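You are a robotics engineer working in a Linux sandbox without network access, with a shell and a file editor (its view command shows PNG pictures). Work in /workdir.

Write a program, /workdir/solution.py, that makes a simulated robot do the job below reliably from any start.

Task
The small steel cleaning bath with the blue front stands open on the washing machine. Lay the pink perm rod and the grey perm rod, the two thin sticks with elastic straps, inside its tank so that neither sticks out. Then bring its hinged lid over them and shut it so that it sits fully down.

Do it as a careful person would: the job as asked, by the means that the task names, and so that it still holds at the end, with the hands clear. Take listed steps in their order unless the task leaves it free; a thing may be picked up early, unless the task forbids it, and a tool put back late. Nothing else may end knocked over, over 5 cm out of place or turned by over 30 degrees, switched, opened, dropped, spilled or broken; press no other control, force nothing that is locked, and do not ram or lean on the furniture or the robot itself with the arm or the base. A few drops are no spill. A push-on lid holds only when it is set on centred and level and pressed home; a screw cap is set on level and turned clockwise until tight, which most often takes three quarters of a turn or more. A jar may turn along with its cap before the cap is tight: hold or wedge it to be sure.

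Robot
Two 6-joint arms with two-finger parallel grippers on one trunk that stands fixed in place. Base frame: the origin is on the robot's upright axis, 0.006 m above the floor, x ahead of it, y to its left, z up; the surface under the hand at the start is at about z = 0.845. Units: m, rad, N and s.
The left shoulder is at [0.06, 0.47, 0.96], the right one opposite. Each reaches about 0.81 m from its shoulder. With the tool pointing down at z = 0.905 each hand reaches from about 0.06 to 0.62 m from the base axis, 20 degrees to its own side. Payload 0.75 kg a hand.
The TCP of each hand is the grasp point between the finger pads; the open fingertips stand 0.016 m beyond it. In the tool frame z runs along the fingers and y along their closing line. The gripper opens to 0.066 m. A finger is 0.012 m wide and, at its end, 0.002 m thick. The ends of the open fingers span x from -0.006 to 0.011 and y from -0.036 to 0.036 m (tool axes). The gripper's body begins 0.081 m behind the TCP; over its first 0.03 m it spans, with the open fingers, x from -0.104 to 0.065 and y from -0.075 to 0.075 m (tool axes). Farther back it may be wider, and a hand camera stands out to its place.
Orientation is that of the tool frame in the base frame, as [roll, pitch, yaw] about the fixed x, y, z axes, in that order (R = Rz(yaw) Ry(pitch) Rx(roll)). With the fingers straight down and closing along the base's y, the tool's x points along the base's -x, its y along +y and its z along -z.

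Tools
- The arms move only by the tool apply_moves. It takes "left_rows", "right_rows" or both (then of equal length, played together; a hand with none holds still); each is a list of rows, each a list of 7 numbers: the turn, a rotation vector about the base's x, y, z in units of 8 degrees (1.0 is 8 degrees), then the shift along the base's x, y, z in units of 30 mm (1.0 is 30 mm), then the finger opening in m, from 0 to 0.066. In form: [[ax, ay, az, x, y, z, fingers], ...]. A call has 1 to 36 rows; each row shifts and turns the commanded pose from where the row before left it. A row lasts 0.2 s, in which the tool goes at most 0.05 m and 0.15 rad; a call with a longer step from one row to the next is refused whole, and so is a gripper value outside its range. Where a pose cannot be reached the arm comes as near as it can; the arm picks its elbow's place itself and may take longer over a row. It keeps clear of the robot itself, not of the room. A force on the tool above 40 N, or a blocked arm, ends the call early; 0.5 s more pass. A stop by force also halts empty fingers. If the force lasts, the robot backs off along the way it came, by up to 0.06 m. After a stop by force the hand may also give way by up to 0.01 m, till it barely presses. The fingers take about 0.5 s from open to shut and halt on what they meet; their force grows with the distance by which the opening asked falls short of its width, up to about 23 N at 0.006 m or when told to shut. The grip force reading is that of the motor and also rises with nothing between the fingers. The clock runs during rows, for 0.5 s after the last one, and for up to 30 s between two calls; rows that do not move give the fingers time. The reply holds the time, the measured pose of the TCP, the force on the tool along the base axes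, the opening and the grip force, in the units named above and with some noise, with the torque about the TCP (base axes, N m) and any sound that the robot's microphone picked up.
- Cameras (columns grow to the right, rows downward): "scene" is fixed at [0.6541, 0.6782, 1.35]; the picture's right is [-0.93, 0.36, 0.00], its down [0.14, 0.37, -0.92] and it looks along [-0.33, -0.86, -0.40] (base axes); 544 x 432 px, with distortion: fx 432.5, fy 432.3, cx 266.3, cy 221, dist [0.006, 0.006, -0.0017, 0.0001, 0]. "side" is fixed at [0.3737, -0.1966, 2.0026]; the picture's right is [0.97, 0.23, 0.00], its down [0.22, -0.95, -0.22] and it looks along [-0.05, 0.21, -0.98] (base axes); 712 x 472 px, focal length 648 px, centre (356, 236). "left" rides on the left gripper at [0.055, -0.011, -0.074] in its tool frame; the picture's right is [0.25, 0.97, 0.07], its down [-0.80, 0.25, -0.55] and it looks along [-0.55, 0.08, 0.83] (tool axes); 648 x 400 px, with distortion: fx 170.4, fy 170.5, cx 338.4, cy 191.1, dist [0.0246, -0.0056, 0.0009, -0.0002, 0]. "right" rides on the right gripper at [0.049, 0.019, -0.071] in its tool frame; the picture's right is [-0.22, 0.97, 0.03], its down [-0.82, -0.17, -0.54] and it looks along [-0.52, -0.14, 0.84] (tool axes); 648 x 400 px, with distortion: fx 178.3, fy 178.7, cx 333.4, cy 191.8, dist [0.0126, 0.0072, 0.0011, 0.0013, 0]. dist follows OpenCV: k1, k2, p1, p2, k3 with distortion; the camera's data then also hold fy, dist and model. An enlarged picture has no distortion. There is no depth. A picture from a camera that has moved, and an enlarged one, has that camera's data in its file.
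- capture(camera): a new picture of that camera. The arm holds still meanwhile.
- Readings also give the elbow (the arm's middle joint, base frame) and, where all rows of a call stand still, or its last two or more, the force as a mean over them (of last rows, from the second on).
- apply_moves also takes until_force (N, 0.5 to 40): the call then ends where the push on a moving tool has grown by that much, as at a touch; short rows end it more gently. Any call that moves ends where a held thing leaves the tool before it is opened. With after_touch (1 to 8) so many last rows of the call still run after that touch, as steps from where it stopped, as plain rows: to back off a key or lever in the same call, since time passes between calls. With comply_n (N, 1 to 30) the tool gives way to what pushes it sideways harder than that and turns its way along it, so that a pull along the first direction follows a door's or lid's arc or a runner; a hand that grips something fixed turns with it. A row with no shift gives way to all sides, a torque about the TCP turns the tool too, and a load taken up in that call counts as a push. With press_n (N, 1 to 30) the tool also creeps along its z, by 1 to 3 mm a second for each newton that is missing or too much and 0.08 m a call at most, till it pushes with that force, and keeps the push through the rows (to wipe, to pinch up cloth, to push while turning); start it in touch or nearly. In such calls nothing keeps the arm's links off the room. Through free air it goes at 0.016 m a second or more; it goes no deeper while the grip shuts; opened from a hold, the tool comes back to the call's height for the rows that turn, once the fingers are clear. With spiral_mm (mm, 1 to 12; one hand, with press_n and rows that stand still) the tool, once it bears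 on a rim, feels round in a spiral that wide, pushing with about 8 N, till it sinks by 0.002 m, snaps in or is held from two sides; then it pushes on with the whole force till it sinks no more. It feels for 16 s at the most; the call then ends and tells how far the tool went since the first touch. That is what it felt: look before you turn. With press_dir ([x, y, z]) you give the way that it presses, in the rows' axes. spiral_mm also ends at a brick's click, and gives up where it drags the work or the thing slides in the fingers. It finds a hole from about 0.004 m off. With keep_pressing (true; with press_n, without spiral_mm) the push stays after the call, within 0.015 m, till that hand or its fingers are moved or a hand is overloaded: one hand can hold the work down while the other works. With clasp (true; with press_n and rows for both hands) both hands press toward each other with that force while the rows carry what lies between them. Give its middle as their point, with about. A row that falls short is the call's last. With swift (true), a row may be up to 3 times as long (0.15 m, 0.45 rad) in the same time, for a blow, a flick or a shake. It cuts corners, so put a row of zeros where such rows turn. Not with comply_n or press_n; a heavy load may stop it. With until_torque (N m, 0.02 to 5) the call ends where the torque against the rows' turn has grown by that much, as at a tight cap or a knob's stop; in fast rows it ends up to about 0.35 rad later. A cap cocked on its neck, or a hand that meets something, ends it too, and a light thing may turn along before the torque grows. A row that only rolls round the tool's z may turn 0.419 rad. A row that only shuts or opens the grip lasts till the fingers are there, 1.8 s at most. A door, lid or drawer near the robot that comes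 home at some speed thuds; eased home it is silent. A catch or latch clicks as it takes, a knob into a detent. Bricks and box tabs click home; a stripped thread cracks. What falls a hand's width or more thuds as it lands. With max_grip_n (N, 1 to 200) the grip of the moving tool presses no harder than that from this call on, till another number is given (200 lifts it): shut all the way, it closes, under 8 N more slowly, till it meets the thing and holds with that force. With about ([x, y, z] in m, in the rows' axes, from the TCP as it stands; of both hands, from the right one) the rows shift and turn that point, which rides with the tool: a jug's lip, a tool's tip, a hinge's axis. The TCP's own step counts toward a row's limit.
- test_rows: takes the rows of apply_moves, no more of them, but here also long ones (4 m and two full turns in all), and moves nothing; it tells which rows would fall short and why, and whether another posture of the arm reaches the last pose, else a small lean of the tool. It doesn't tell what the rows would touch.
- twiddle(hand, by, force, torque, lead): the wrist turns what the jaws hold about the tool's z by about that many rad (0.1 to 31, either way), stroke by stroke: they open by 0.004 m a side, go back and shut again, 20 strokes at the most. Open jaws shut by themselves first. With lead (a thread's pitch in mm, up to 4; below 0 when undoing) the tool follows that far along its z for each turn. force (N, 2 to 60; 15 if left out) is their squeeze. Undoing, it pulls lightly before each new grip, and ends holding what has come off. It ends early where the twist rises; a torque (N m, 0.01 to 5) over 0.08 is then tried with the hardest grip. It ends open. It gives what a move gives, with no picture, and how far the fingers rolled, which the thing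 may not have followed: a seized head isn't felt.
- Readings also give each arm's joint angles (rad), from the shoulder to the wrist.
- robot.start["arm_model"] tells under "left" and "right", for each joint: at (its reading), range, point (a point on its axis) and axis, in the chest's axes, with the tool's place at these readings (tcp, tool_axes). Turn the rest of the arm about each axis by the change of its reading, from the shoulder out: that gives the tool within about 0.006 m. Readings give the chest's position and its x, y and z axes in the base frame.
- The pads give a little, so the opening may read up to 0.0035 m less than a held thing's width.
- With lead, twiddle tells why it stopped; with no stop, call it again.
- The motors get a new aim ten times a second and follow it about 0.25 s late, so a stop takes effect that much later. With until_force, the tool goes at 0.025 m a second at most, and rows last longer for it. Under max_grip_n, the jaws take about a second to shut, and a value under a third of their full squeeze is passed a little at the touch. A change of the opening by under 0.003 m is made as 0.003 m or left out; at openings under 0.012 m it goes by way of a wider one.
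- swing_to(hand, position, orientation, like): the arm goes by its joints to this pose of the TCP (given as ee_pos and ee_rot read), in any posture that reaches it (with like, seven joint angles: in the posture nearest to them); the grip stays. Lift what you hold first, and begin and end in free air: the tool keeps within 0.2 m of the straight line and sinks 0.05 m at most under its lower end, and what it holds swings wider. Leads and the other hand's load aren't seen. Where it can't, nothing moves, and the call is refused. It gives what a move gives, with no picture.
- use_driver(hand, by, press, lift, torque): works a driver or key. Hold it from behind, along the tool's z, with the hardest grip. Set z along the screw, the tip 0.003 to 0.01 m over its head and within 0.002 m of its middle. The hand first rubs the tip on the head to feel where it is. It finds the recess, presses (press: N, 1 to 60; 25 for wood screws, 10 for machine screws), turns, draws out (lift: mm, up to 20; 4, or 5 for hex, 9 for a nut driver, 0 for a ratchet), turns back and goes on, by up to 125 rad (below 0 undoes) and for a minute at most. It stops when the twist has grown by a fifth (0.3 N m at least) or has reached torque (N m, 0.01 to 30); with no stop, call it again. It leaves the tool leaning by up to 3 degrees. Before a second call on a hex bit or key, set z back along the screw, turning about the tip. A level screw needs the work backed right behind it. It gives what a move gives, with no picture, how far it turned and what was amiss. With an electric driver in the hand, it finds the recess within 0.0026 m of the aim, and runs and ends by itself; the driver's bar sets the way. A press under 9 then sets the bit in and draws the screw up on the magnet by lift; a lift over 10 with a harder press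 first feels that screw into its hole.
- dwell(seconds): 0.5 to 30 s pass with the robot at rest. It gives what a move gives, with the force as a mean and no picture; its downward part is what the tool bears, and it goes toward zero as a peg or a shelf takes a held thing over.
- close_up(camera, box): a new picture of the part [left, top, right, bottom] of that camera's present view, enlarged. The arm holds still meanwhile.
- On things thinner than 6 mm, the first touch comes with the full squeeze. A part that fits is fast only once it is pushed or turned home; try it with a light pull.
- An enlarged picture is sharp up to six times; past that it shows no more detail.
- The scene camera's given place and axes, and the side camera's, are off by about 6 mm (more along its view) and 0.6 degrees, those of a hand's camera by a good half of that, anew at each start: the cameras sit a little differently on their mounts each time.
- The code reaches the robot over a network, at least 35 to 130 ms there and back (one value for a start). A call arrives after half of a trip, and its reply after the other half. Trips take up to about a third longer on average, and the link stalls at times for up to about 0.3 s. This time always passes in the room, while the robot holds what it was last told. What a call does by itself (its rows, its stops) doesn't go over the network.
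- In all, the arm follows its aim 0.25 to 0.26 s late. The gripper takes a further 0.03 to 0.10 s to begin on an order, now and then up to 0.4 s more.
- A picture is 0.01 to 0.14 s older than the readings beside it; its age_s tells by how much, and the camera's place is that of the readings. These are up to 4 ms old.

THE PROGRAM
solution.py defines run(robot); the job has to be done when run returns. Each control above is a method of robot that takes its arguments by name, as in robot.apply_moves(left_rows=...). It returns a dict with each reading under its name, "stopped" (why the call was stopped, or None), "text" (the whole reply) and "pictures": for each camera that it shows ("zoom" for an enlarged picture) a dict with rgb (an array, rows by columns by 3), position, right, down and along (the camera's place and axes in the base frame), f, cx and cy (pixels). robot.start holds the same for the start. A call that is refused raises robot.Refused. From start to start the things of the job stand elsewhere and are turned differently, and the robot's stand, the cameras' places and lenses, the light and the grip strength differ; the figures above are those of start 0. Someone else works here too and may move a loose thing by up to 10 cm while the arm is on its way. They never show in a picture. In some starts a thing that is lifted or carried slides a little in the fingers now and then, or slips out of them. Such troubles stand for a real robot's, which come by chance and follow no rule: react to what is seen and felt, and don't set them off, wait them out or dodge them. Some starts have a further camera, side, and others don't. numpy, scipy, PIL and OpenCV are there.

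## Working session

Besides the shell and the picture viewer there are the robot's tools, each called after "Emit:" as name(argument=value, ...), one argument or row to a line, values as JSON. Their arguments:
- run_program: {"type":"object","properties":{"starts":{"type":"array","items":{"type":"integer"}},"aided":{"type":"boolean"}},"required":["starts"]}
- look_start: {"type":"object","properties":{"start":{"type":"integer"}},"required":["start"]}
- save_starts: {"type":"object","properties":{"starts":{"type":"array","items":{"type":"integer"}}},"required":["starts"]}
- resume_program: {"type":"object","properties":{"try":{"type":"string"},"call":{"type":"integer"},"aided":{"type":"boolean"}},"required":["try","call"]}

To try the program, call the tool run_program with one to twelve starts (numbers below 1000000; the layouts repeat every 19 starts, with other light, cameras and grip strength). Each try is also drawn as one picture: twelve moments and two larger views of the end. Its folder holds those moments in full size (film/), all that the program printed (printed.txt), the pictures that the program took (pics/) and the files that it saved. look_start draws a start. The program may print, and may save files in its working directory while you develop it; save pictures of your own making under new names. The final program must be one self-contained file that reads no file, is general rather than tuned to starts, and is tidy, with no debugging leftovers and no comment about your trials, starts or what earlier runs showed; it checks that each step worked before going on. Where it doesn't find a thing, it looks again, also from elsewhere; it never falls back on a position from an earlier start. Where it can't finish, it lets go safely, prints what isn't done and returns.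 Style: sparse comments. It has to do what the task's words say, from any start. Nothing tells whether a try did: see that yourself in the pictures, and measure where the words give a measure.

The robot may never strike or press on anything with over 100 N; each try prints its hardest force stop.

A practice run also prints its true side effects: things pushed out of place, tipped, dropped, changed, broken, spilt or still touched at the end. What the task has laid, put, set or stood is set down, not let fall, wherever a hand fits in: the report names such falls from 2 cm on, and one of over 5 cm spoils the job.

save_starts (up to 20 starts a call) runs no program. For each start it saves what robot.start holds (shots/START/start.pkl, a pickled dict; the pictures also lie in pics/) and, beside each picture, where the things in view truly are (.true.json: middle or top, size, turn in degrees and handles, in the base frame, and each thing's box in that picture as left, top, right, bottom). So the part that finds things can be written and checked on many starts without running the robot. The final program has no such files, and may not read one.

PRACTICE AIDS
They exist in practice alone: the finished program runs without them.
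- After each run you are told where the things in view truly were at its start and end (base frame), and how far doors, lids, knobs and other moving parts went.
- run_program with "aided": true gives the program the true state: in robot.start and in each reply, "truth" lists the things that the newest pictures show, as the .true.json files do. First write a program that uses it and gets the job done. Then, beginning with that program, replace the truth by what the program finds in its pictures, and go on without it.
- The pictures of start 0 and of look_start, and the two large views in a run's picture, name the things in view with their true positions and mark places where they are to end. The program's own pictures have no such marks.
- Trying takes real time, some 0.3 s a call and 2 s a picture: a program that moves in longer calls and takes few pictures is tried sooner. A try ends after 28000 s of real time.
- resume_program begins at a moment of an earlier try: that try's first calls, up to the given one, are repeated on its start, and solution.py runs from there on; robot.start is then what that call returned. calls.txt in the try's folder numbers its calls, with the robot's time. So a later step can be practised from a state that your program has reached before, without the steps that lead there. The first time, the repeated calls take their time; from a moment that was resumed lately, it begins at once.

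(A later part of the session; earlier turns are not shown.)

```bash
cd /workdir && cat src/1_robot.py src/2_bath.py
```

```text
"""Lay both perm rods in the cleaning bath and shut its lid."""
import copy
import itertools
from dataclasses import dataclass, replace
from functools import reduce

import cv2
import numpy as np
from scipy.interpolate import RegularGridInterpolator
from scipy.spatial import cKDTree
from scipy.spatial.transform import Rotation

X, Y, Z = np.eye(3)
WIDE_OPEN = 0.066
TIP = np.array([0.003, 0.0, 0.016])  # middle of the fingertips, tool frame
SURFACE = 0.85  # rough height of the work top
WORK_AREA = ((0.2, 0.9), (-0.5, 0.5))


class Setback(Exception):
    """A step did not work out."""
    weight = 1


class NotFound(Setback):
    """A whole search was in vain."""
    weight = 4


# ---------------------------------------------------------------- geometry

def turn(vector):
    vector = np.asarray(vector, float)
    return Rotation.from_rotvec(vector.reshape(-1, 3)).as_matrix().reshape(vector.shape + (3,))


def about(axis, angle):
    return turn(scaled(angle, axis))


def turn_vector(matrix):
    return Rotation.from_matrix(matrix).as_rotvec()


def inverse(matrix):
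    return np.swapaxes(matrix, -1, -2)


def norm(vector):
    return np.sqrt(np.einsum("...i,...i", vector, vector))


def unit(vector):
    return vector / np.maximum(norm(vector), 1e-9)[..., None]


def vec(*parts):
    return np.stack(np.broadcast_arrays(*parts), -1).astype(float)


def scaled(factors, vectors):
    return np.asarray(factors)[..., None] * vectors


def posed(place, axes, points):
    """Points of the tool frame in the base frame."""
    return place[..., None, :] + points @ inverse(axes)


def grid(*axes):
    return np.stack(np.meshgrid(*axes, indexing="ij"), -1).reshape(-1, len(axes))


def wrap(angle, period=2 * np.pi):
    return (angle + period / 2) % period - period / 2


def corner_distance(*beyond):
    """Signed distance from a solid, given how far a point lies beyond each of its square-set faces."""
    return np.sqrt(sum(np.maximum(way, 0) ** 2 for way in beyond)) + np.minimum(reduce(np.maximum, beyond), 0)


def box_distance(points, centre, half):
    return corner_distance(*[np.abs(points[..., k] - centre[k]) - half[k] for k in range(len(half))])


def crowding(room, least, plenty):
    """A cost: 0 with plenty of room, 1 with the least that will do, rising steeply below that."""
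    lack = np.maximum(plenty - room, 0) / (plenty - least)
    return np.where(lack < 1, lack ** 2, 15 * lack - 14)


def minimise(cost, bounds, size=50, rounds=50):
    """Differential evolution: the lowest cost within bounds and its parameters."""
    dice = np.random.default_rng(0)
    low, high = np.transpose(bounds)
    pool = dice.uniform(low, high, (20 * size, len(low)))
    costs = np.concatenate([cost(*part.T) for part in np.split(pool, 20)])
    pool, costs = pool[costs.argsort()[:size]], np.sort(costs)[:size]
    for k in range(rounds):
        leaders = pool[dice.choice(costs.argsort()[:max(5, size - 2 * k)], size)]
        first, second = pool[dice.integers(size, size=(2, size))]
        trials = pool + dice.uniform(0.2, 0.8, (size, 1)) * (leaders - pool + first - second)
        nudged = pool + dice.normal(size=pool.shape) * (high - low) * 0.06 * (1 - k / rounds)
        trials = np.clip(np.where(dice.random((size, 1)) < 0.3 + k / rounds, trials, nudged), low, high)
        trial_costs = cost(*trials.T)
        better = trial_costs < costs
        pool[better], costs[better] = trials[better], trial_costs[better]
    return costs.min(), pool[costs.argmin()]


def peaks(places, scores, spacing, count):
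    """Indices of the best scores whose places lie at least spacing apart."""
    scores, found = np.array(scores, float), []
    while len(found) < count and np.isfinite(scores).any():
        found.append(int(scores.argmax()))
        scores[(np.abs(places - places[found[-1]]) < spacing).all(1)] = -np.inf
    return found


# ---------------------------------------------------------------- the robot's shape and joints

def loft(*sections, spacing=0.014):
    """Points on a solid given by rectangular sections (z, x from, x to, y from, y to)."""
    points = []
    for first, second in itertools.pairwise(sections):
        for z, x0, x1, y0, y1 in np.linspace(first, second, 2 + int(abs(first[0] - second[0]) / spacing)):
            layer = grid(np.linspace(x0, x1, 2 + int((x1 - x0) / spacing)),
                         np.linspace(y0, y1, 2 + int((y1 - y0) / spacing)), [z])
            points.append(layer[np.isin(layer[:, 0], (x0, x1)) | np.isin(layer[:, 1], (y0, y1))])
    return np.unique(np.vstack(points).round(4), axis=0)


FINGER = loft((0.016, -0.004, 0.010, 0, 0.002), (-0.020, -0.019, 0.020, 0.002, 0.017),
              (-0.048, -0.029, 0.031, 0.005, 0.026), (-0.076, -0.021, 0.021, 0.006, 0.026))
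PALM = [loft((-0.075, -0.021, 0.021, -0.076, 0.076), (-0.100, -0.024, 0.024, -0.076, 0.076), spacing=0.02),
        loft((-0.096, -0.106, -0.095, -0.025, 0.025), (-0.118, -0.117, -0.035, -0.025, 0.025),
             (-0.140, -0.080, -0.035, -0.025, 0.025), spacing=0.026),
        loft((-0.100, -0.036, 0.034, -0.033, 0.033), (-0.220, -0.033, 0.033, -0.033, 0.033), spacing=0.036)]
CAMERA_BODY = loft((0.005, -0.012, 0.012, -0.013, 0.013), (-0.022, -0.012, 0.014, -0.013, 0.013))
FINGER_POINTS = 2 * len(FINGER)


class Kinematics:
    """Closed-form kinematics of one arm; joint vectors leave out the fixed third joint."""

    def __init__(self, model, chest):
        points, angles = np.array(model["point"]), model["at"]
        self.sense = np.sign(model["axis"][0][2])
        self.shoulder = points[1] + chest
        self.upper = norm(points[3] - points[1])
        self.fore = norm(points[5] - points[3])
        self.hand = norm(np.array(model["tcp"]) - points[5])
        self.kink = angles[3] - np.arccos(unit(points[3] - points[1]) @ unit(points[5] - points[3]))
        self.low, self.high = np.delete(model["range"], 2, 0).T

    def forward(self, joints):
        """TCP, tool axes and elbow."""
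        q = np.moveaxis(joints, -1, 0)
        pan = about(Z, self.sense * q[0])
        elbow = self.shoulder + self.upper * (pan @ about(Y, q[1] + self.kink))[..., 2]
        fore = pan @ about(Y, q[1] + q[2])
        axes = fore @ about(Z, self.sense * q[3]) @ about(Y, q[4]) @ about(Z, self.sense * q[5])
        return elbow + self.fore * fore[..., 2] + self.hand * axes[..., 2], axes, elbow

    def solve(self, place, axes):
        """Joints for a pose; a pose out of reach gives an overstretched elbow."""
        wrist = place - self.hand * axes[..., 2] - self.shoulder
        pan = np.arctan2(wrist[..., 1], wrist[..., 0])
        cosine = (norm(wrist) ** 2 - self.upper ** 2 - self.fore ** 2) / (2 * self.upper * self.fore)
        bend = np.arccos(np.clip(cosine, -1, 1)) - np.maximum(cosine - 1, 0)
        lift = (np.arctan2(norm(wrist[..., :2]), wrist[..., 2])
                - np.arctan2(self.fore * np.sin(bend), self.upper + self.fore * np.cos(bend)))
        rest = inverse(about(Z, pan) @ about(Y, lift + bend)) @ axes
        return vec(self.sense * pan, lift - self.kink, bend + self.kink,
                   self.sense * np.arctan2(rest[..., 1, 2], rest[..., 0, 2]),
                   np.arccos(np.clip(rest[..., 2, 2], -1, 1)),
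                   self.sense * np.arctan2(rest[..., 2, 1], -rest[..., 2, 0]))

    def strain(self, joints):
        """A cost that grows near the joints' ends and near a straight elbow or wrist."""
        return (crowding(np.minimum(joints - self.low, self.high - joints).min(-1), 0.08, 0.3)
                + crowding(joints[..., 2] - self.kink, 0.5, 0.9) + crowding(joints[..., 4], 0.3, 0.6)
                + crowding(-np.abs(joints[..., 3]), -1.9, -1.4))

    def links(self, joints):
        """Points along the middle of the upper arm and the forearm."""
        place, axes, elbow = self.forward(joints)
        return (np.linspace(self.shoulder, elbow, 5, axis=-2),
                np.linspace(elbow, place - self.hand * axes[..., 2], 10, axis=-2))


# ---------------------------------------------------------------- pictures

EDGE_BINS = 12


class View:
    """A picture without distortion, with a correction (turn, shift) of its camera's given pose."""

    def __init__(self, camera, picture, robot_parts):
        self.camera, self.slack = camera, camera.slack
        self.focal = np.array([picture["f"], picture.get("fy", picture["f"])])
        self.middle = np.array([picture["cx"], picture["cy"]]) - 0.5
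        self.given_origin, self.given_axes = self.origin, self.axes = camera.true_pose(*picture_pose(picture))
        self.fix = np.zeros(6)
        rgb = np.ascontiguousarray(picture["rgb"], np.uint8)
        if picture.get("dist") is not None:
            lens = np.vstack([np.column_stack([np.diag(self.focal), self.middle]), Z])
            maps = cv2.initUndistortRectifyMap(lens, np.array(picture["dist"], float), None, lens,
                                               rgb.shape[1::-1], cv2.CV_32FC1)
            rgb = cv2.remap(rgb, *maps, cv2.INTER_CUBIC, borderMode=cv2.BORDER_REPLICATE)
        self.size = np.array(rgb.shape[1::-1])
        self.tone = np.log(cv2.GaussianBlur(rgb.astype(np.float32), (0, 0), 0.7) + 12)
        self.free = self._uncovered(robot_parts)
        self.edge_distance = self._edge_distance()

    def _uncovered(self, robot_parts):
        covered = np.zeros(self.tone.shape[:2], np.uint8)
        for part in robot_parts:
            ahead = part[self.depth(part) > 0.004]
            if len(ahead) > 2:
                cv2.fillConvexPoly(covered, cv2.convexHull(self.project(ahead).astype(np.int32)), 1)
        dark = self.tone.max(-1) < np.percentile(self.tone, 95) - 0.6
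        margin = int(0.06 * self.focal[0]) if self.camera.arm else 2
        return ~(dark & (cv2.dilate(covered, np.ones((2 * margin + 1,) * 2, np.uint8)) > 0))

    def _edge_distance(self):
        """For each direction, the distance in pixels to the nearest edge that runs that way."""
        slopes = np.stack([cv2.Scharr(self.tone, -1, *order) / 32 for order in ((1, 0), (0, 1))], -1)
        red, green, blue = np.moveaxis(slopes, 2, 0)
        self.slope = grey = slopes.mean(2)
        for tint in (0.4 * (blue - red), red - green):
            self.slope = np.where((norm(tint) > norm(self.slope) + 0.01)[..., None], tint, self.slope)
        self.slope *= cv2.erode(self.free.astype(np.uint8), np.ones((5, 5), np.uint8))[..., None]
        self.faint = max(0.01, 3 * np.percentile(norm(grey), 40))
        steep = (self.slope * 100 / self.faint).astype(np.int16)
        edges = cv2.Canny(steep[..., 0].copy(), steep[..., 1].copy(), 100, 200, L2gradient=True) > 0
        heading = np.arctan2(self.slope[..., 0], -self.slope[..., 1])
        step = np.pi / EDGE_BINS
        blank = [~edges | (np.abs(wrap(heading - k * step, np.pi)) > step) for k in range(EDGE_BINS)]
        return np.stack([cv2.distanceTransform(b.astype(np.uint8), cv2.DIST_L2, 5) for b in blank]).clip(0, 999)

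    def fixed(self, fix):
        view = copy.copy(self)
        view.fix = np.array(fix, float)
        view.axes, view.origin = turn(view.fix[:3]) @ self.given_axes, self.given_origin + view.fix[3:]
        return view

    def depth(self, points):
        return (points - self.origin) @ self.axes[:, 2]

    def scale(self, point):
        """Pixels per metre."""
        return self.focal[0] / max(self.depth(point), 0.6 * norm(point - self.origin))

    def project(self, points):
        local = (points - self.origin) @ self.axes
        return np.clip(local[..., :2] / np.maximum(local[..., 2:], 1e-4) * self.focal + self.middle, -2e4, 2e4)

    def pick(self, image, pixels):
        index = np.clip(np.rint(pixels), 0, self.size - 1).astype(int)
        return image[index[..., 1], index[..., 0]]

    def blend(self, image, pixels):
        flat = pixels.reshape(-1, 2)
        padded = np.resize(flat, (len(flat) // 1024 + 1, 1024, 2)).astype(np.float32)
        values = cv2.remap(image, padded, None, cv2.INTER_LINEAR, borderMode=cv2.BORDER_REPLICATE)
        return values.reshape(-1, *image.shape[2:])[:len(flat)].reshape(pixels.shape[:-1] + image.shape[2:])

    def shows(self, pixels):
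        return ((pixels > 1) & (pixels < self.size - 2)).all(-1) & self.pick(self.free, pixels)

    def edge_reward(self, tolerance):
        """Nearness to an edge of each direction, less what chance would give thereabouts."""
        near = np.exp(-0.5 * (self.edge_distance / np.float32(tolerance)) ** 2)
        return np.stack([layer - cv2.blur(layer, (int(20 * tolerance) | 1,) * 2) for layer in near])


# ---------------------------------------------------------------- the bath

HALF_LENGTH, HALF_WIDTH, RIM, FLOAT_LEVEL, TANK_FLOOR = 0.1, 0.066, 0.121, 0.092, 0.062
HINGE = np.array([0, HALF_WIDTH, 0.128])
TIMER = np.array([0.05, -0.073, 0.055])


def outline(*paths, spacing=0.012):
    """Evenly spread points on polylines and the short strokes they stand for."""
    points, strokes = [], []
    for path in paths:
        for start, end in itertools.pairwise(np.array(path, float)):
            count = max(1, round(norm(end - start) / spacing))
            points += [start + (end - start) * (k + 0.5) / count for k in range(count)]
            strokes += [(end - start) / count] * count
    return np.array(points), np.array(strokes)


def ring(corners, z):
    """A level closed polyline, mirrored from its first quarter."""
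    half = [*corners, *[(-x, y) for x, y in reversed(corners)]]
    return [(x, y, z) for x, y in [*half, *[(-x, -y) for x, y in half], half[0]]]


BODY_EDGES = outline(
    *[ring([(HALF_LENGTH, HALF_WIDTH)], z) for z in (0.008, 0.060, RIM)],
    ring([(0.0915, 0.0575)], RIM),
    ring([(0.0885, 0.035), (0.080, 0.048), (0.059, 0.0535)], RIM),
    *[[(x, y, 0.008), (x, y, RIM)] for x, y, _ in ring([(HALF_LENGTH, HALF_WIDTH)], 0)[:4]],
    [(x, -HALF_WIDTH, 0.057 + z) for x, z, _ in ring([(0.093, 0.042)], 0)])
LID_EDGES = outline(
    [(x, y - 0.07, z) for x, y, z in ring([(0.101, 0.0665)], -0.002)],
    *[[(-x, -0.107, 0.002), (-x, -0.107, z - 0.006), (0.006 - x, -0.107, z),
       (x - 0.006, -0.107, z), (x, -0.107, z - 0.006), (x, -0.107, 0.002)]
      for x, z in ((0.0225, 0.019), (0.0295, 0.026))])


@dataclass(frozen=True)
class Bath:
    """Own frame: origin under the middle, y toward the hinge. The lid's frame is the same when shut."""
    x: float
    y: float
    z: float
    yaw: float
    lid: float

    @property
    def numbers(self):
        return np.array([self.x, self.y, self.z, self.yaw, self.lid])

    @property
    def foot(self):
        return self.numbers[:3]

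    @property
    def top(self):
        return self.foot + RIM * Z

    @property
    def axes(self):
        return about(Z, self.yaw)

    def to_base(self, points):
        return self.foot + np.asarray(points) @ self.axes.T

    def to_own(self, points):
        return (points - self.foot) @ self.axes

    def own_edges(self):
        swing = about(X, -self.lid).T
        return (np.vstack([BODY_EDGES[0], HINGE + LID_EDGES[0] @ swing]),
                np.vstack([BODY_EDGES[1], LID_EDGES[1] @ swing]))

    def hides_own(self, points, eye, margin=-0.002):
        """Whether the body or the lid lies between the eye and points, all in the bath's frame."""
        def crosses(start, end, centre, half):
            ends = [(np.add(centre, side * np.array(half)) - start) / (end - start + 1e-12) for side in (-1, 1)]
            enter = reduce(np.maximum, np.moveaxis(np.minimum(*ends), -1, 0))
            leave = reduce(np.minimum, np.moveaxis(np.maximum(*ends), -1, 0))
            return (enter < leave) & (leave > 0) & (enter < 1)

        swing, sight = about(X, -self.lid), eye - points
        at_rim = points + scaled((RIM - points[..., 2]) / np.maximum(sight[..., 2], 1e-6), sight)
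        through_opening = (tank_room(points) > 0) & (tank_room(at_rim) > margin)
        return (crosses(points, eye, Z * RIM / 2, np.add((HALF_LENGTH, HALF_WIDTH, RIM / 2), margin)) & ~through_opening
                | crosses((points - HINGE) @ swing, (eye - HINGE) @ swing, (0, -0.07, -0.002),
                          np.add((0.101, 0.0665, 0.0022), margin)))

    def hides(self, points, eye, margin=0.0):
        return self.hides_own(self.to_own(points), self.to_own(eye), margin)

    def leaves_seen(self, view, points, margin=0.002):
        """Whether points are in the picture, with neither the robot nor the bath before them."""
        return view.shows(view.project(points)) & ~self.hides(points, view.origin, margin)

    def edges_in(self, view):
        """Pixels of the edge points, their strokes in pixels and which of them can be seen."""
        points, strokes = self.own_edges()
        pixels = view.project(self.to_base(points))
        seen = view.shows(pixels) & ~self.hides_own(points, self.to_own(view.origin))
        return pixels, 10 * (view.project(self.to_base(points + strokes / 10)) - pixels), seen

    def body_distance(self, points):
        own = self.to_own(points)
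        wall = np.maximum(box_distance(own, (0, 0), (HALF_LENGTH, HALF_WIDTH)), tank_room(own))
        return np.minimum(corner_distance(wall, own[..., 2] - RIM), norm(own - TIMER) - 0.024)

    def lid_distance(self, points, angle=None):
        own = (self.to_own(points) - HINGE) @ about(-X, self.lid if angle is None else angle)
        return np.minimum(box_distance(own, (0, -0.07, -0.002), (0.102, 0.068, 0.003)),
                          box_distance(own, (0, -0.107, 0.013), (0.03, 0.005, 0.014)))


def tank_room(own):
    """How far points in the bath's frame lie within the tank's walls."""
    return 0.025 - box_distance(own, (0, 0), (0.06, 0.0255))


LIKELY_BATH = Bath(0.45, 0.0, SURFACE, 0.0, np.radians(96))
ANY_BATH = np.array([1.0, 1.0, 0.008, 1e3, 0.15])  # doubt in x, y, z, yaw and lid
SAME_BATH = np.array([0.004, 0.004, 0.001, 0.03, 0.04])
KNOWN_BATH = np.array([1e-4, 1e-4, 1e-4, 1e-4, 0.02])


def direction_bins(strokes):
    return np.rint(np.arctan2(strokes[..., 1], strokes[..., 0]) * EDGE_BINS / np.pi).astype(int) % EDGE_BINS


def edge_match(bath, view, part=slice(None)):
    """The share of the bath's visible edges found in the picture, and their visible length in metres."""
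    pixels, strokes, seen = (values[part] for values in bath.edges_in(view))
    scale = view.scale(bath.top)
    column, row = np.rint(pixels[seen]).astype(int).T
    miss = view.edge_distance[direction_bins(strokes[seen]), row, column]
    lengths = np.minimum(norm(strokes[seen]) / scale, 0.014)
    found = lengths @ np.exp(-0.5 * (miss / max(1.2, 0.0015 * scale)) ** 2)
    return found / (lengths.sum() + 0.05), lengths.sum()


def nearest_edges(bath, view, reach):
    """For each edge point the picture's edge next to it: its pixel, its normal and a weight."""
    pixels, strokes, seen = bath.edges_in(view)
    scale = view.scale(bath.top)
    along = unit(strokes)
    normals = along[:, ::-1] * [-1, 1]
    spread = max(1.2, reach * scale)
    steps = np.linspace(-2 * spread, 2 * spread, 2 * int(max(8, 2 * spread)) + 1)
    slopes = view.blend(view.slope, pixels[:, None] + steps[:, None] * normals[:, None])
    strength = np.maximum(np.abs((slopes * normals[:, None]).sum(-1))
                          - 2 * np.abs((slopes * along[:, None]).sum(-1)), 0)
    crest = (strength >= np.roll(strength, 1, 1)) & (strength >= np.roll(strength, -1, 1))
    merit = crest * strength ** 2 / (strength ** 2 + (1.5 * view.faint) ** 2) * np.exp(-0.5 * (steps / spread) ** 2)
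    weights = seen * merit.max(1) * np.minimum(norm(strokes) / scale / 0.012, 1)
    noise = max(1.5, 0.002 * scale)
    return pixels + steps[merit.argmax(1), None] * normals, normals * np.sqrt(weights)[:, None] / noise


def fit_bath(bath, views, prior=LIKELY_BATH, doubt=ANY_BATH, reaches=(8, 6, 5, 4, 3, 2, 2, 1.5)):
    """Adjust the bath and the cameras' corrections together till the edges agree."""
    def unpack(state):
        return Bath(*state[:5]), [view.fixed(fix) for view, fix in zip(views, state[5:].reshape(-1, 6))]

    def misfit(state, targets):
        trial, cameras = unpack(state)
        points = trial.to_base(trial.own_edges()[0])
        return np.concatenate([((view.project(points) - pixels) * normals).sum(-1)
                               for view, (pixels, normals) in zip(cameras, targets)]
                              + [(state[:5] - prior.numbers) / doubt]
                              + [view.fix / view.slack for view in cameras])

    state = np.concatenate([bath.numbers] + [view.fix for view in views])
    for millimetres in reaches:
        trial, cameras = unpack(state)
        targets = [nearest_edges(trial, view, millimetres / 1000) for view in cameras]
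        now = misfit(state, targets)
        slopes = np.column_stack([(misfit(state + 1e-5 * step, targets) - now) / 1e-5
                                  for step in np.eye(len(state))])
        state = state - np.linalg.lstsq(slopes, now, rcond=None)[0]
    return unpack(state)


def search_bath(view, count=8):
    """Likely poses of the open bath from one picture."""
    cell = 0.048
    yaws = np.radians(np.arange(-180, 180, 5))
    spins = about(Z, yaws)
    points, strokes = (values[::2] for values in LIKELY_BATH.own_edges())
    turned, turned_ends = points @ inverse(spins), (points + strokes) @ inverse(spins)
    reward = view.edge_reward(max(1.3, 0.004 * view.scale(LIKELY_BATH.top))).ravel()
    shifts = grid(*[np.arange(0.003 - cell / 2, cell / 2, 0.006)] * 2, [0])
    width, height = view.size
    poses, scores = [], []
    for foot in grid(np.arange(0.25, 0.8, cell), np.arange(-0.36, 0.37, cell), [SURFACE]):
        top = foot + RIM * Z
        pixels = view.project(foot + turned)
        lines = view.project(foot + turned_ends) - pixels
        seen = view.shows(pixels) & ~LIKELY_BATH.hides_own(points, ((view.origin - foot) @ spins)[:, None])
        weights = seen * np.minimum(norm(lines) / view.scale(top), 0.014)
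        index = direction_bins(lines) * width * height + np.rint(pixels).astype(int) @ [1, width]
        offsets = np.rint(view.project(top + shifts) - view.project(top)).astype(int) @ [1, width]
        total = np.einsum("yp,yps->ys", weights, reward.take(index[..., None] + offsets, mode="clip"))
        poses.append(np.column_stack([foot + shifts[total.argmax(1)], yaws]))
        scores.append(total.max(1) / np.sqrt(weights.sum(1) + 0.3))
    poses = np.vstack(poses)
    return [Bath(*poses[k], LIKELY_BATH.lid)
            for k in peaks(poses, np.concatenate(scores), (0.025, 0.025, 1, 0.2), count)]


def register(bath, view, doubt, sweep=0.15):
    """Find how a hand's camera is really turned from the bath in its picture."""
    points, _ = bath.own_edges()
    _, strokes, _ = bath.edges_in(view)
    seen = ~bath.hides_own(points, bath.to_own(view.origin))
    rays = bath.to_base(points[seen]) - view.origin
    ahead = unit(bath.top - view.origin)
    across = unit(np.cross(ahead, view.axes[:, 1]))
    swings = np.linspace(-sweep, sweep, 27)
    trials = grid(swings, swings, np.linspace(-0.7 * sweep, 0.7 * sweep, 7))
    turns = turn(trials @ [across, np.cross(ahead, across), ahead])
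    pixels = view.project(view.origin + rays @ turns)
    column, row = np.moveaxis(np.clip(np.rint(pixels), 0, view.size - 1).astype(int), -1, 0)
    scale = view.scale(bath.top)
    reward = view.edge_reward(max(1.3, 0.004 * scale))[direction_bins(strokes[seen]), row, column]
    scores = (reward * view.shows(pixels)) @ np.minimum(norm(strokes[seen]) / scale, 0.014)
    fits = []
    for k in peaks(trials, scores, sweep * np.array([0.12, 0.12, 0.3]), 8):
        trial = view.fixed([*turn_vector(turns[k] @ turn(view.fix[:3])), *view.fix[3:]])
        found, (camera,) = fit_bath(bath, [trial], bath, doubt)
        fits.append((found, camera))
    return max(fits, key=lambda fit: evidence(fit[0], [fit[1]]))


def evidence(bath, views):
    """Matched edge length beyond chance, less a price for unlikely camera corrections."""
    total = 0.0
    for view in views:
        share, length = edge_match(bath, view)
        total += (share - 0.4) * length - 0.004 * norm(view.fix / view.slack) ** 2
    return total


def locate_bath(views):
    """The bath and corrected views that fit best, or None if nothing fits well."""
    fits = sorted((fit_bath(guess, [view]) for view in views for guess in search_bath(view)),
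                  key=lambda fit: -evidence(*fit))
    guesses = [bath for bath, _ in fits[:3]] + [replace(fits[0][0], yaw=fits[0][0].yaw + np.pi, lid=LIKELY_BATH.lid)]
    fits = [fit_bath(guess, [register(guess, view, KNOWN_BATH, 3 * view.slack[0])[1] for view in views]) for guess in guesses]
    bath, views = max(fits, key=lambda fit: evidence(*fit))
    return (bath, views) if evidence(bath, views) > 0.3 else None


def measure_lid(bath, views):
    """The bath with its lid at the angle that the pictures show."""
    angle = max(np.radians(np.arange(0, 103, 1.5)), key=lambda lid: evidence(replace(bath, lid=lid), views))
    bath = replace(bath, lid=angle)
    bath, _ = fit_bath(bath, views, bath, SAME_BATH, (3, 3, 2, 2, 1.5))
    return replace(bath, lid=max(bath.lid, 0))
```

```bash
cd /workdir && cat src/4_plan.py
```

```text
# ---------------------------------------------------------------- planning

TOP_HOVER, TANK_HOVER, GRASP_GAP, RELEASE_GAP = 0.05, 0.08, 0.036, 0.02
GRIP_OFFSETS, GRIP_PITCHES = np.linspace(-0.027, 0.027, 7), np.radians(np.arange(-54, 55, 6))
EASY, TOO_HARD = 4.0, 30.0


def cloud(*points):
    return cKDTree(np.vstack([np.zeros((1, 3)), *points]))


def cloud_distance(tree, points, limit):
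    return np.minimum(tree.query(points, distance_upper_bound=limit)[0], limit)


class Scene:
    """What is known of the work top."""

    def __init__(self, bath):
        self.bath = bath
        self.mugs = []
        self.cord = cloud()  # with its plug
        self.unfit = cloud()  # where no rod may be laid
        self.laid = cloud()  # rods in the tank
        self.failed_reaches = []

    def surroundings_distance(self, points):
        mugs = [corner_distance(norm((points - foot)[..., :2]) - 0.047, points[..., 2] - foot[2] - 0.1)
                for foot in self.mugs]
        return reduce(np.minimum, mugs, WORK_AREA[0][1] - 0.06 - points[..., 0])

    def distance(self, points):
        return reduce(np.minimum, [self.bath.body_distance(points), self.bath.lid_distance(points),
                                   self.surroundings_distance(points)])


@dataclass(frozen=True)
class Grip:
    """How a rod sits in the fingers: how far from its middle they hold it, and how they are tipped along it."""
    offset: float
    pitch: float

    @property
    def direction(self):
        return vec(-np.cos(self.pitch), 0, -np.sin(self.pitch))

    @property
    def middle(self):
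        depth = (ROD_HEIGHT - 0.006 * np.abs(np.sin(self.pitch))) / np.cos(self.pitch)
        return TIP - scaled(depth, Z) - scaled(self.offset, self.direction)

    @property
    def points(self):
        return rod_points(self.middle, self.direction)

    @property
    def cost(self):
        return 0.6 * self.pitch ** 2 + (self.offset / 0.032) ** 2

    def change_cost(self, other):
        return 2000 * np.abs(other.offset - self.offset) + 100 * np.abs(other.pitch - self.pitch)


@dataclass(frozen=True)
class Reach:
    """A true pose of the tool and the straight way from there to its hover."""
    place: np.ndarray
    axes: np.ndarray
    lift: np.ndarray

    @property
    def hover(self):
        return self.place + self.lift, self.axes

    def path(self, count):
        return self.place + np.multiply.outer(np.linspace(0, 1, count), self.lift), self.axes


@dataclass(frozen=True)
class Transfer:
    cost: float
    arm: "Arm"
    grip: Grip
    drop: Reach
    into_tank: bool

    @property
    def middle(self):
        return self.drop.place + self.drop.axes @ self.grip.middle


def reach_for(grip, middle, yaw, lean, tilt=0.0, slant=0.5, height=TOP_HOVER):
    """The reach for a lying rod. lean turns the tool round the rod, tilt raises one end of the rod,
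    slant bends the way up toward the tool's own direction."""
    axes = about(Z, yaw) @ about(Y, tilt) @ about(X, lean) @ about(Y, np.pi + grip.pitch)
    place = middle - np.einsum("...ij,...j", axes, grip.middle)
    way = scaled(1 - slant, Z) - scaled(slant, axes[..., 2])
    return Reach(place, axes, height * way / np.maximum(way[..., 2:], 0.3))


def posture_cost(arm, scene, joints):
    return 1.5 * arm.model.strain(joints) + crowding(scene.distance(arm.model.links(joints)[1]).min(-1), 0.05, 0.075)


def reach_cost(arm, scene, reach, gap):
    path = reach.path(2 + int(reach.lift[..., 2].max() / 0.06))
    points = posed(*path, arm.shape(gap))
    palm_height = points[0, :, FINGER_POINTS:, 2].min(-1) - scene.bath.z
    repeats = sum(np.exp(-(norm(reach.place - failed.place) / 0.03) ** 2 - (norm((reach.axes - failed.axes) @ Z) / 0.35) ** 2)
                  for failed in scene.failed_reaches)
    return (3 * crowding(scene.distance(points).min((0, -1)), 0.004, 0.022) + crowding(palm_height, 0.015, 0.035)
            + posture_cost(arm, scene, arm.joints_for(*path)).max(0) + 2 * repeats)


def cord_cost(arm, scene, reach):
    """The price of brushing the cord or the plug, and a far higher one of catching them in the grip."""
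    brushed = 1 - cloud_distance(scene.cord, posed(*reach.path(2), arm.shape(GRASP_GAP)), 0.01) / 0.01
    local = (scene.cord.data[::1 + scene.cord.n // 400] - reach.place[:, None]) @ reach.axes
    between = corner_distance(np.abs(local[..., 0] - TIP[0]) - 0.007 - 0.35 * (TIP[2] - local[..., 2]),
                              np.abs(local[..., 1]) - GRASP_GAP / 2, np.abs(local[..., 2] + 0.03) - 0.046)
    return 1.5 * brushed.max((0, -1)) + 0.05 * brushed.sum((0, -1)) + 5 * np.clip(1 - between.min(-1) / 0.012, 0, 1.5) ** 2


def grasp_cost(arm, scene, grip, middle, yaw, lean):
    reach = reach_for(grip, middle, yaw, lean)
    return grip.cost + 7 * lean ** 2 + reach_cost(arm, scene, reach, GRASP_GAP) + cord_cost(arm, scene, reach)


def plan_grasp(arm, scene, rod, grip):
    """Cost, yaw and lean of the best way to take the rod in that grip."""
    options = grid([rod.yaw, rod.yaw + np.pi], np.radians([-30, -22, -14, -7, 0, 7, 14, 22, 30]))
    costs = grasp_cost(arm, scene, grip, rod.middle, *options.T)
    return costs.min(), *options[costs.argmin()]


def grip_prices(arm, scene, rod):
    """A function that tells what it costs to take the rod in a grip, and the least of these costs."""
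    table = np.array([[plan_grasp(arm, scene, rod, Grip(offset, pitch))[0] for pitch in GRIP_PITCHES]
                      for offset in GRIP_OFFSETS])
    between = RegularGridInterpolator((GRIP_OFFSETS, GRIP_PITCHES), table)
    return lambda grip: between(vec(grip.offset, grip.pitch)), table.min()


def plan_into_tank(arm, scene, price):
    bath = scene.bath

    def unpack(offset, pitch, along, across, yaw, lean, tilt, slant):
        level = np.maximum(FLOAT_LEVEL - 0.007, TANK_FLOOR + ROD_HEIGHT + ROD_HALF * np.abs(np.sin(tilt)))
        grip, spot = Grip(offset, pitch), bath.to_base(vec(along, across, level))
        return grip, reach_for(grip, spot, bath.yaw + yaw, lean, tilt, slant, TANK_HOVER), 5 * tilt ** 2 + 0.2 * slant ** 2

    def cost(*numbers):
        grip, drop, extra = unpack(*numbers)
        rod = posed(*drop.path(6), grip.points)
        toward_lid = bath.to_own(drop.place - 0.085 * drop.axes[..., 2])[:, 1]
        return (price(grip) + extra + reach_cost(arm, scene, drop, RELEASE_GAP) + crowding(-toward_lid, -0.04, -0.03)
                + 2 * crowding(bath.body_distance(rod).min((0, -1)) - ROD_END, 0.004, 0.02)
                + 1 - cloud_distance(scene.laid, rod[0], 0.028).min(-1) / 0.028)

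    total, numbers = cheapest(
        minimise(cost, [GRIP_OFFSETS[[0, -1]], GRIP_PITCHES[[0, -1]], (-0.06, 0.06), (-0.035, 0.035),
                        (yaw - 0.55, yaw + 0.55), (-0.9, 0.9), (-0.55, 0.55), (0, 1)], rounds=60)
        for yaw in np.arange(-4, 4) * np.pi / 4)
    return Transfer(total, arm, *unpack(*numbers)[:2], True)


def plan_onto_top(arm, scene, price, onward=None):
    """Lay the rod on a free spot of the top, where the other arm can take it for an onward transfer."""
    def unpack(offset, pitch, x, y, yaw, lean):
        grip, spot = Grip(offset, pitch), vec(x, y, scene.bath.z + ROD_HEIGHT)
        return grip, reach_for(grip, spot, yaw, lean), spot

    def cost(flip, other_lean, *numbers):
        grip, drop, spot = unpack(*numbers)
        yaw, lean = numbers[4:]
        free = cloud_distance(scene.unfit, rod_points(spot, heading(yaw)), 0.06).min(-1)
        total = price(grip) + lean ** 2 + reach_cost(arm, scene, drop, GRASP_GAP) + 2 * crowding(free, 0.025, 0.06)
        if onward:
            total += grasp_cost(onward.arm, scene, onward.grip, spot, yaw + flip, other_lean) - onward.grip.cost
            total += onward.cost + 1
        return total

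    total, numbers = cheapest(
        minimise(cost, [(flip, flip), (-0.52, 0.52), GRIP_OFFSETS[[0, -1]], GRIP_PITCHES[[0, -1]],
                        (0.25, 0.65), (-0.2, 0.2), (yaw - 0.9, yaw + 0.9), (-0.7, 0.7)])
        for flip in (0, np.pi) for yaw in np.arange(4) * np.pi / 2)
    return Transfer(total, arm, *unpack(*numbers[2:])[:2], False)


def plan_transfer(arm, other, scene, price, least, may_hand_over):
    """The best next move for a rod: into the tank, or to where the other arm can take it there."""
    plans = [plan_into_tank(arm, scene, price)]
    if plans[0].cost > (least + EASY if may_hand_over else TOO_HARD):
        onward = plan_into_tank(other, scene, lambda grip: 2 * grip.cost)
        if least + onward.cost + 1 < plans[0].cost:
            plans.append(plan_onto_top(arm, scene, price, onward))
    return min(plans, key=lambda plan: plan.cost)


def cheapest(results):
    return min(results, key=lambda result: result[0])


def plan_slide(arm, scene, grasp, grip):
    """The level shift that draws the grasped rod clear of the cord before it is lifted."""
    shifts = grid(*[np.linspace(-0.08, 0.08, 17)] * 2, [0])
    places = grasp.place + np.concatenate([np.linspace(0 * shifts, shifts, 5)[1:],
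                                           np.linspace(shifts, shifts + 2.5 * grasp.lift, 12)[1:]])
    hand = posed(places[1::2], grasp.axes, arm.shape(0.01)[::2])
    snag = 1 - cloud_distance(scene.cord, posed(places, grasp.axes, grip.points), 0.026).min((0, -1)) / 0.026
    brush = 1 - cloud_distance(scene.cord, hand, 0.012).min(-1) / 0.012
    costs = (12 * norm(shifts) + 10 * snag ** 2 + 3 * brush.mean(0) + crowding(scene.distance(hand).min((0, -1)), 0.0, 0.012)
             + 0.3 * posture_cost(arm, scene, arm.joints_for(places[3:9], grasp.axes)).max(0))
    return shifts[costs.argmin()] * (snag[len(shifts) // 2] > 0)


def plan_route(arm, scene, goal, load):
    """Postures from the present one to the goal, and the hand's room at each."""
    start = arm.model.solve(*arm.pose)
    steps = np.linspace(0, 1, 25)[:, None]
    shape = np.vstack([arm.shape(arm.gap)[::3], load])

    def trace(*bulges):
        early, late = np.split(vec(*bulges)[..., None, :], 2, -1)
        joints = start + steps * (goal - start) + 8 * steps * (1 - steps) * (early * (1 - steps) ** 2 + late * steps ** 2)
        place, axes, _ = arm.model.forward(joints)
        place, axes = arm.as_true(place, axes)
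        return joints, place, posed(place, axes, shape)

    def cost(*bulges):
        joints, place, points = trace(*bulges)
        room, height = scene.distance(points).min(-1), points[..., 2].min(-1) - scene.bath.z
        to_ends = [norm(place - place[:, [end]]) for end in (0, -1)]
        wanted_room = np.minimum(room[:, :1] + 0.4 * to_ends[0], room[:, -1:] + 0.4 * to_ends[1]).clip(max=0.045)
        aside = [norm((place - place[:, [end]])[..., :2]) for end in (0, -1)]
        wanted_height = np.minimum(height[:, :1] + 1.5 * aside[0], height[:, -1:] + 1.5 * aside[1]).clip(max=0.14)
        return (3 * norm(np.diff(points[:, :, ::25], axis=1)).sum(1).mean(-1) + 0.2 * norm(vec(*bulges)) ** 2
                + crowding(room - wanted_room, -0.012, 0).max(1) + crowding(height - wanted_height, -0.03, 0).max(1)
                + 2 * posture_cost(arm, scene, joints[:, 1::2]).mean(1) * 0.2)

    bulges = np.zeros(12)
    if np.abs(goal - start).max() > 0.12:
        _, bulges = minimise(cost, np.outer([0.3, 0.5, 0.5, 0.4, 0.5, 0.6] * 2, (-1, 1)), size=30, rounds=50)
    joints, _, points = trace(*bulges)
    return joints, scene.distance(points).min(-1)


def plan_look(arm, scene, target, eyes=(), distances=(0.3, 0.5)):
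    """A true pose clear of all things from which the hand's camera sees the target, from another side than eyes."""
    def pose(forward, sideways, roll, distance):
        axes = turn(vec(forward, sideways, 0)) @ about(Z, roll) @ about(Y, np.pi)
        return target - np.einsum("...ij,...j", axes, arm.lens + scaled(distance, SIGHT)), axes

    def cost(*numbers):
        place, axes = pose(*numbers)
        joints, points = arm.joints_for(place, axes), posed(place, axes, arm.shape(WIDE_OPEN)[::3])
        sight, lens = axes @ SIGHT, place + axes @ arm.lens
        blocked = scene.bath.hides(target + grid(*[(-0.025, 0.025)] * 2, [0.005]), lens[:, None], 0)
        bath_aside = np.einsum("...i,...ij", unit(scene.bath.top - lens) - sight, axes) * (1.6, 0.8, 0.8)
        return (posture_cost(arm, scene, joints) + crowding(scene.distance(points).min(-1), 0.05, 0.08)
                + crowding(points[..., 2].min(-1) - scene.bath.z, 0.15, 0.18) + 3 * blocked.mean(-1)
                + 2 * (1 + sight[:, 2]) + 0.1 * joints[:, 5] ** 2 + 2 * (numbers[3] - distances[0]) + norm(bath_aside) ** 2
                + sum(2 * np.clip(1 - norm(sight - unit(target - eye)) / 0.7, 0, 1) for eye in eyes))

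    return pose(*minimise(cost, [(-1.1, 1.1), (-1.1, 1.1), (-np.pi, np.pi), distances], size=30, rounds=30)[1])


def plan_stroke(arm, scene, end):
    """Cost and true poses for shut fingertips that push the lid's outside round its hinge to the angle end.
    The first pose leads in and the last leads away."""
    bath, shape = scene.bath, arm.shape(0)
    angles = np.pad(np.linspace(bath.lid, end, 7), 1, "edge")[:, None]
    standoff = np.pad(np.full(7, 0.002), 1, constant_values=0.035)[:, None]
    wanted = np.minimum(0.35 * norm(shape - TIP) - 0.006, 0.03)

    def poses(across, radius, forward, sideways, roll, more_forward, more_sideways):
        swing = vec(forward + (angles - end) * more_forward, sideways + (angles - end) * more_sideways, 0)
        axes = turn(swing) @ about(Z, roll) @ about(Y, np.pi)
        touch = bath.to_base(HINGE + np.einsum("...ij,...j", about(-X, angles), vec(across, -radius, standoff)))
        return touch - axes @ TIP, axes

    def cost(across, radius, *attitude):
        place, axes = poses(across, radius, *attitude)
        points, joints = posed(place, axes, shape), arm.joints_for(place, axes)
        forearm = arm.model.links(joints)[1]
        forearm_room = np.minimum(bath.lid_distance(forearm, angles), bath.body_distance(forearm)).min(-1)
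        room = np.minimum(bath.body_distance(points[..., FINGER_POINTS:, :]).min(-1),
                          scene.surroundings_distance(points).min(-1))
        return ((1.5 * arm.model.strain(joints) + crowding(forearm_room, 0.05, 0.075) + crowding(room, 0.015, 0.035)
                 + 2 * crowding((bath.lid_distance(points, angles) - wanted).min(-1), -0.012, 0)).max(0)
                + crowding(np.minimum(0.101 - np.abs(across), 0.137 - radius), 0.016, 0.034) + 10 * (0.12 - radius)
                + 0.5 * norm(vec(*attitude[3:])) ** 2 + (end == 0) * (1 + axes[-1, :, 2, 2]))

    total, numbers = cheapest(
        minimise(cost, [side, (0.07, 0.12), (-1.4, 1.4), (-1.4, 1.4), (-np.pi, np.pi), (-0.7, 0.7), (-0.7, 0.7)], size=30)
        for side in ((-0.084, -0.055), (0.055, 0.084)))
    place, axes = poses(*numbers[:, None])
    return total, arm, list(zip(place[:, 0], axes[:, 0]))
```

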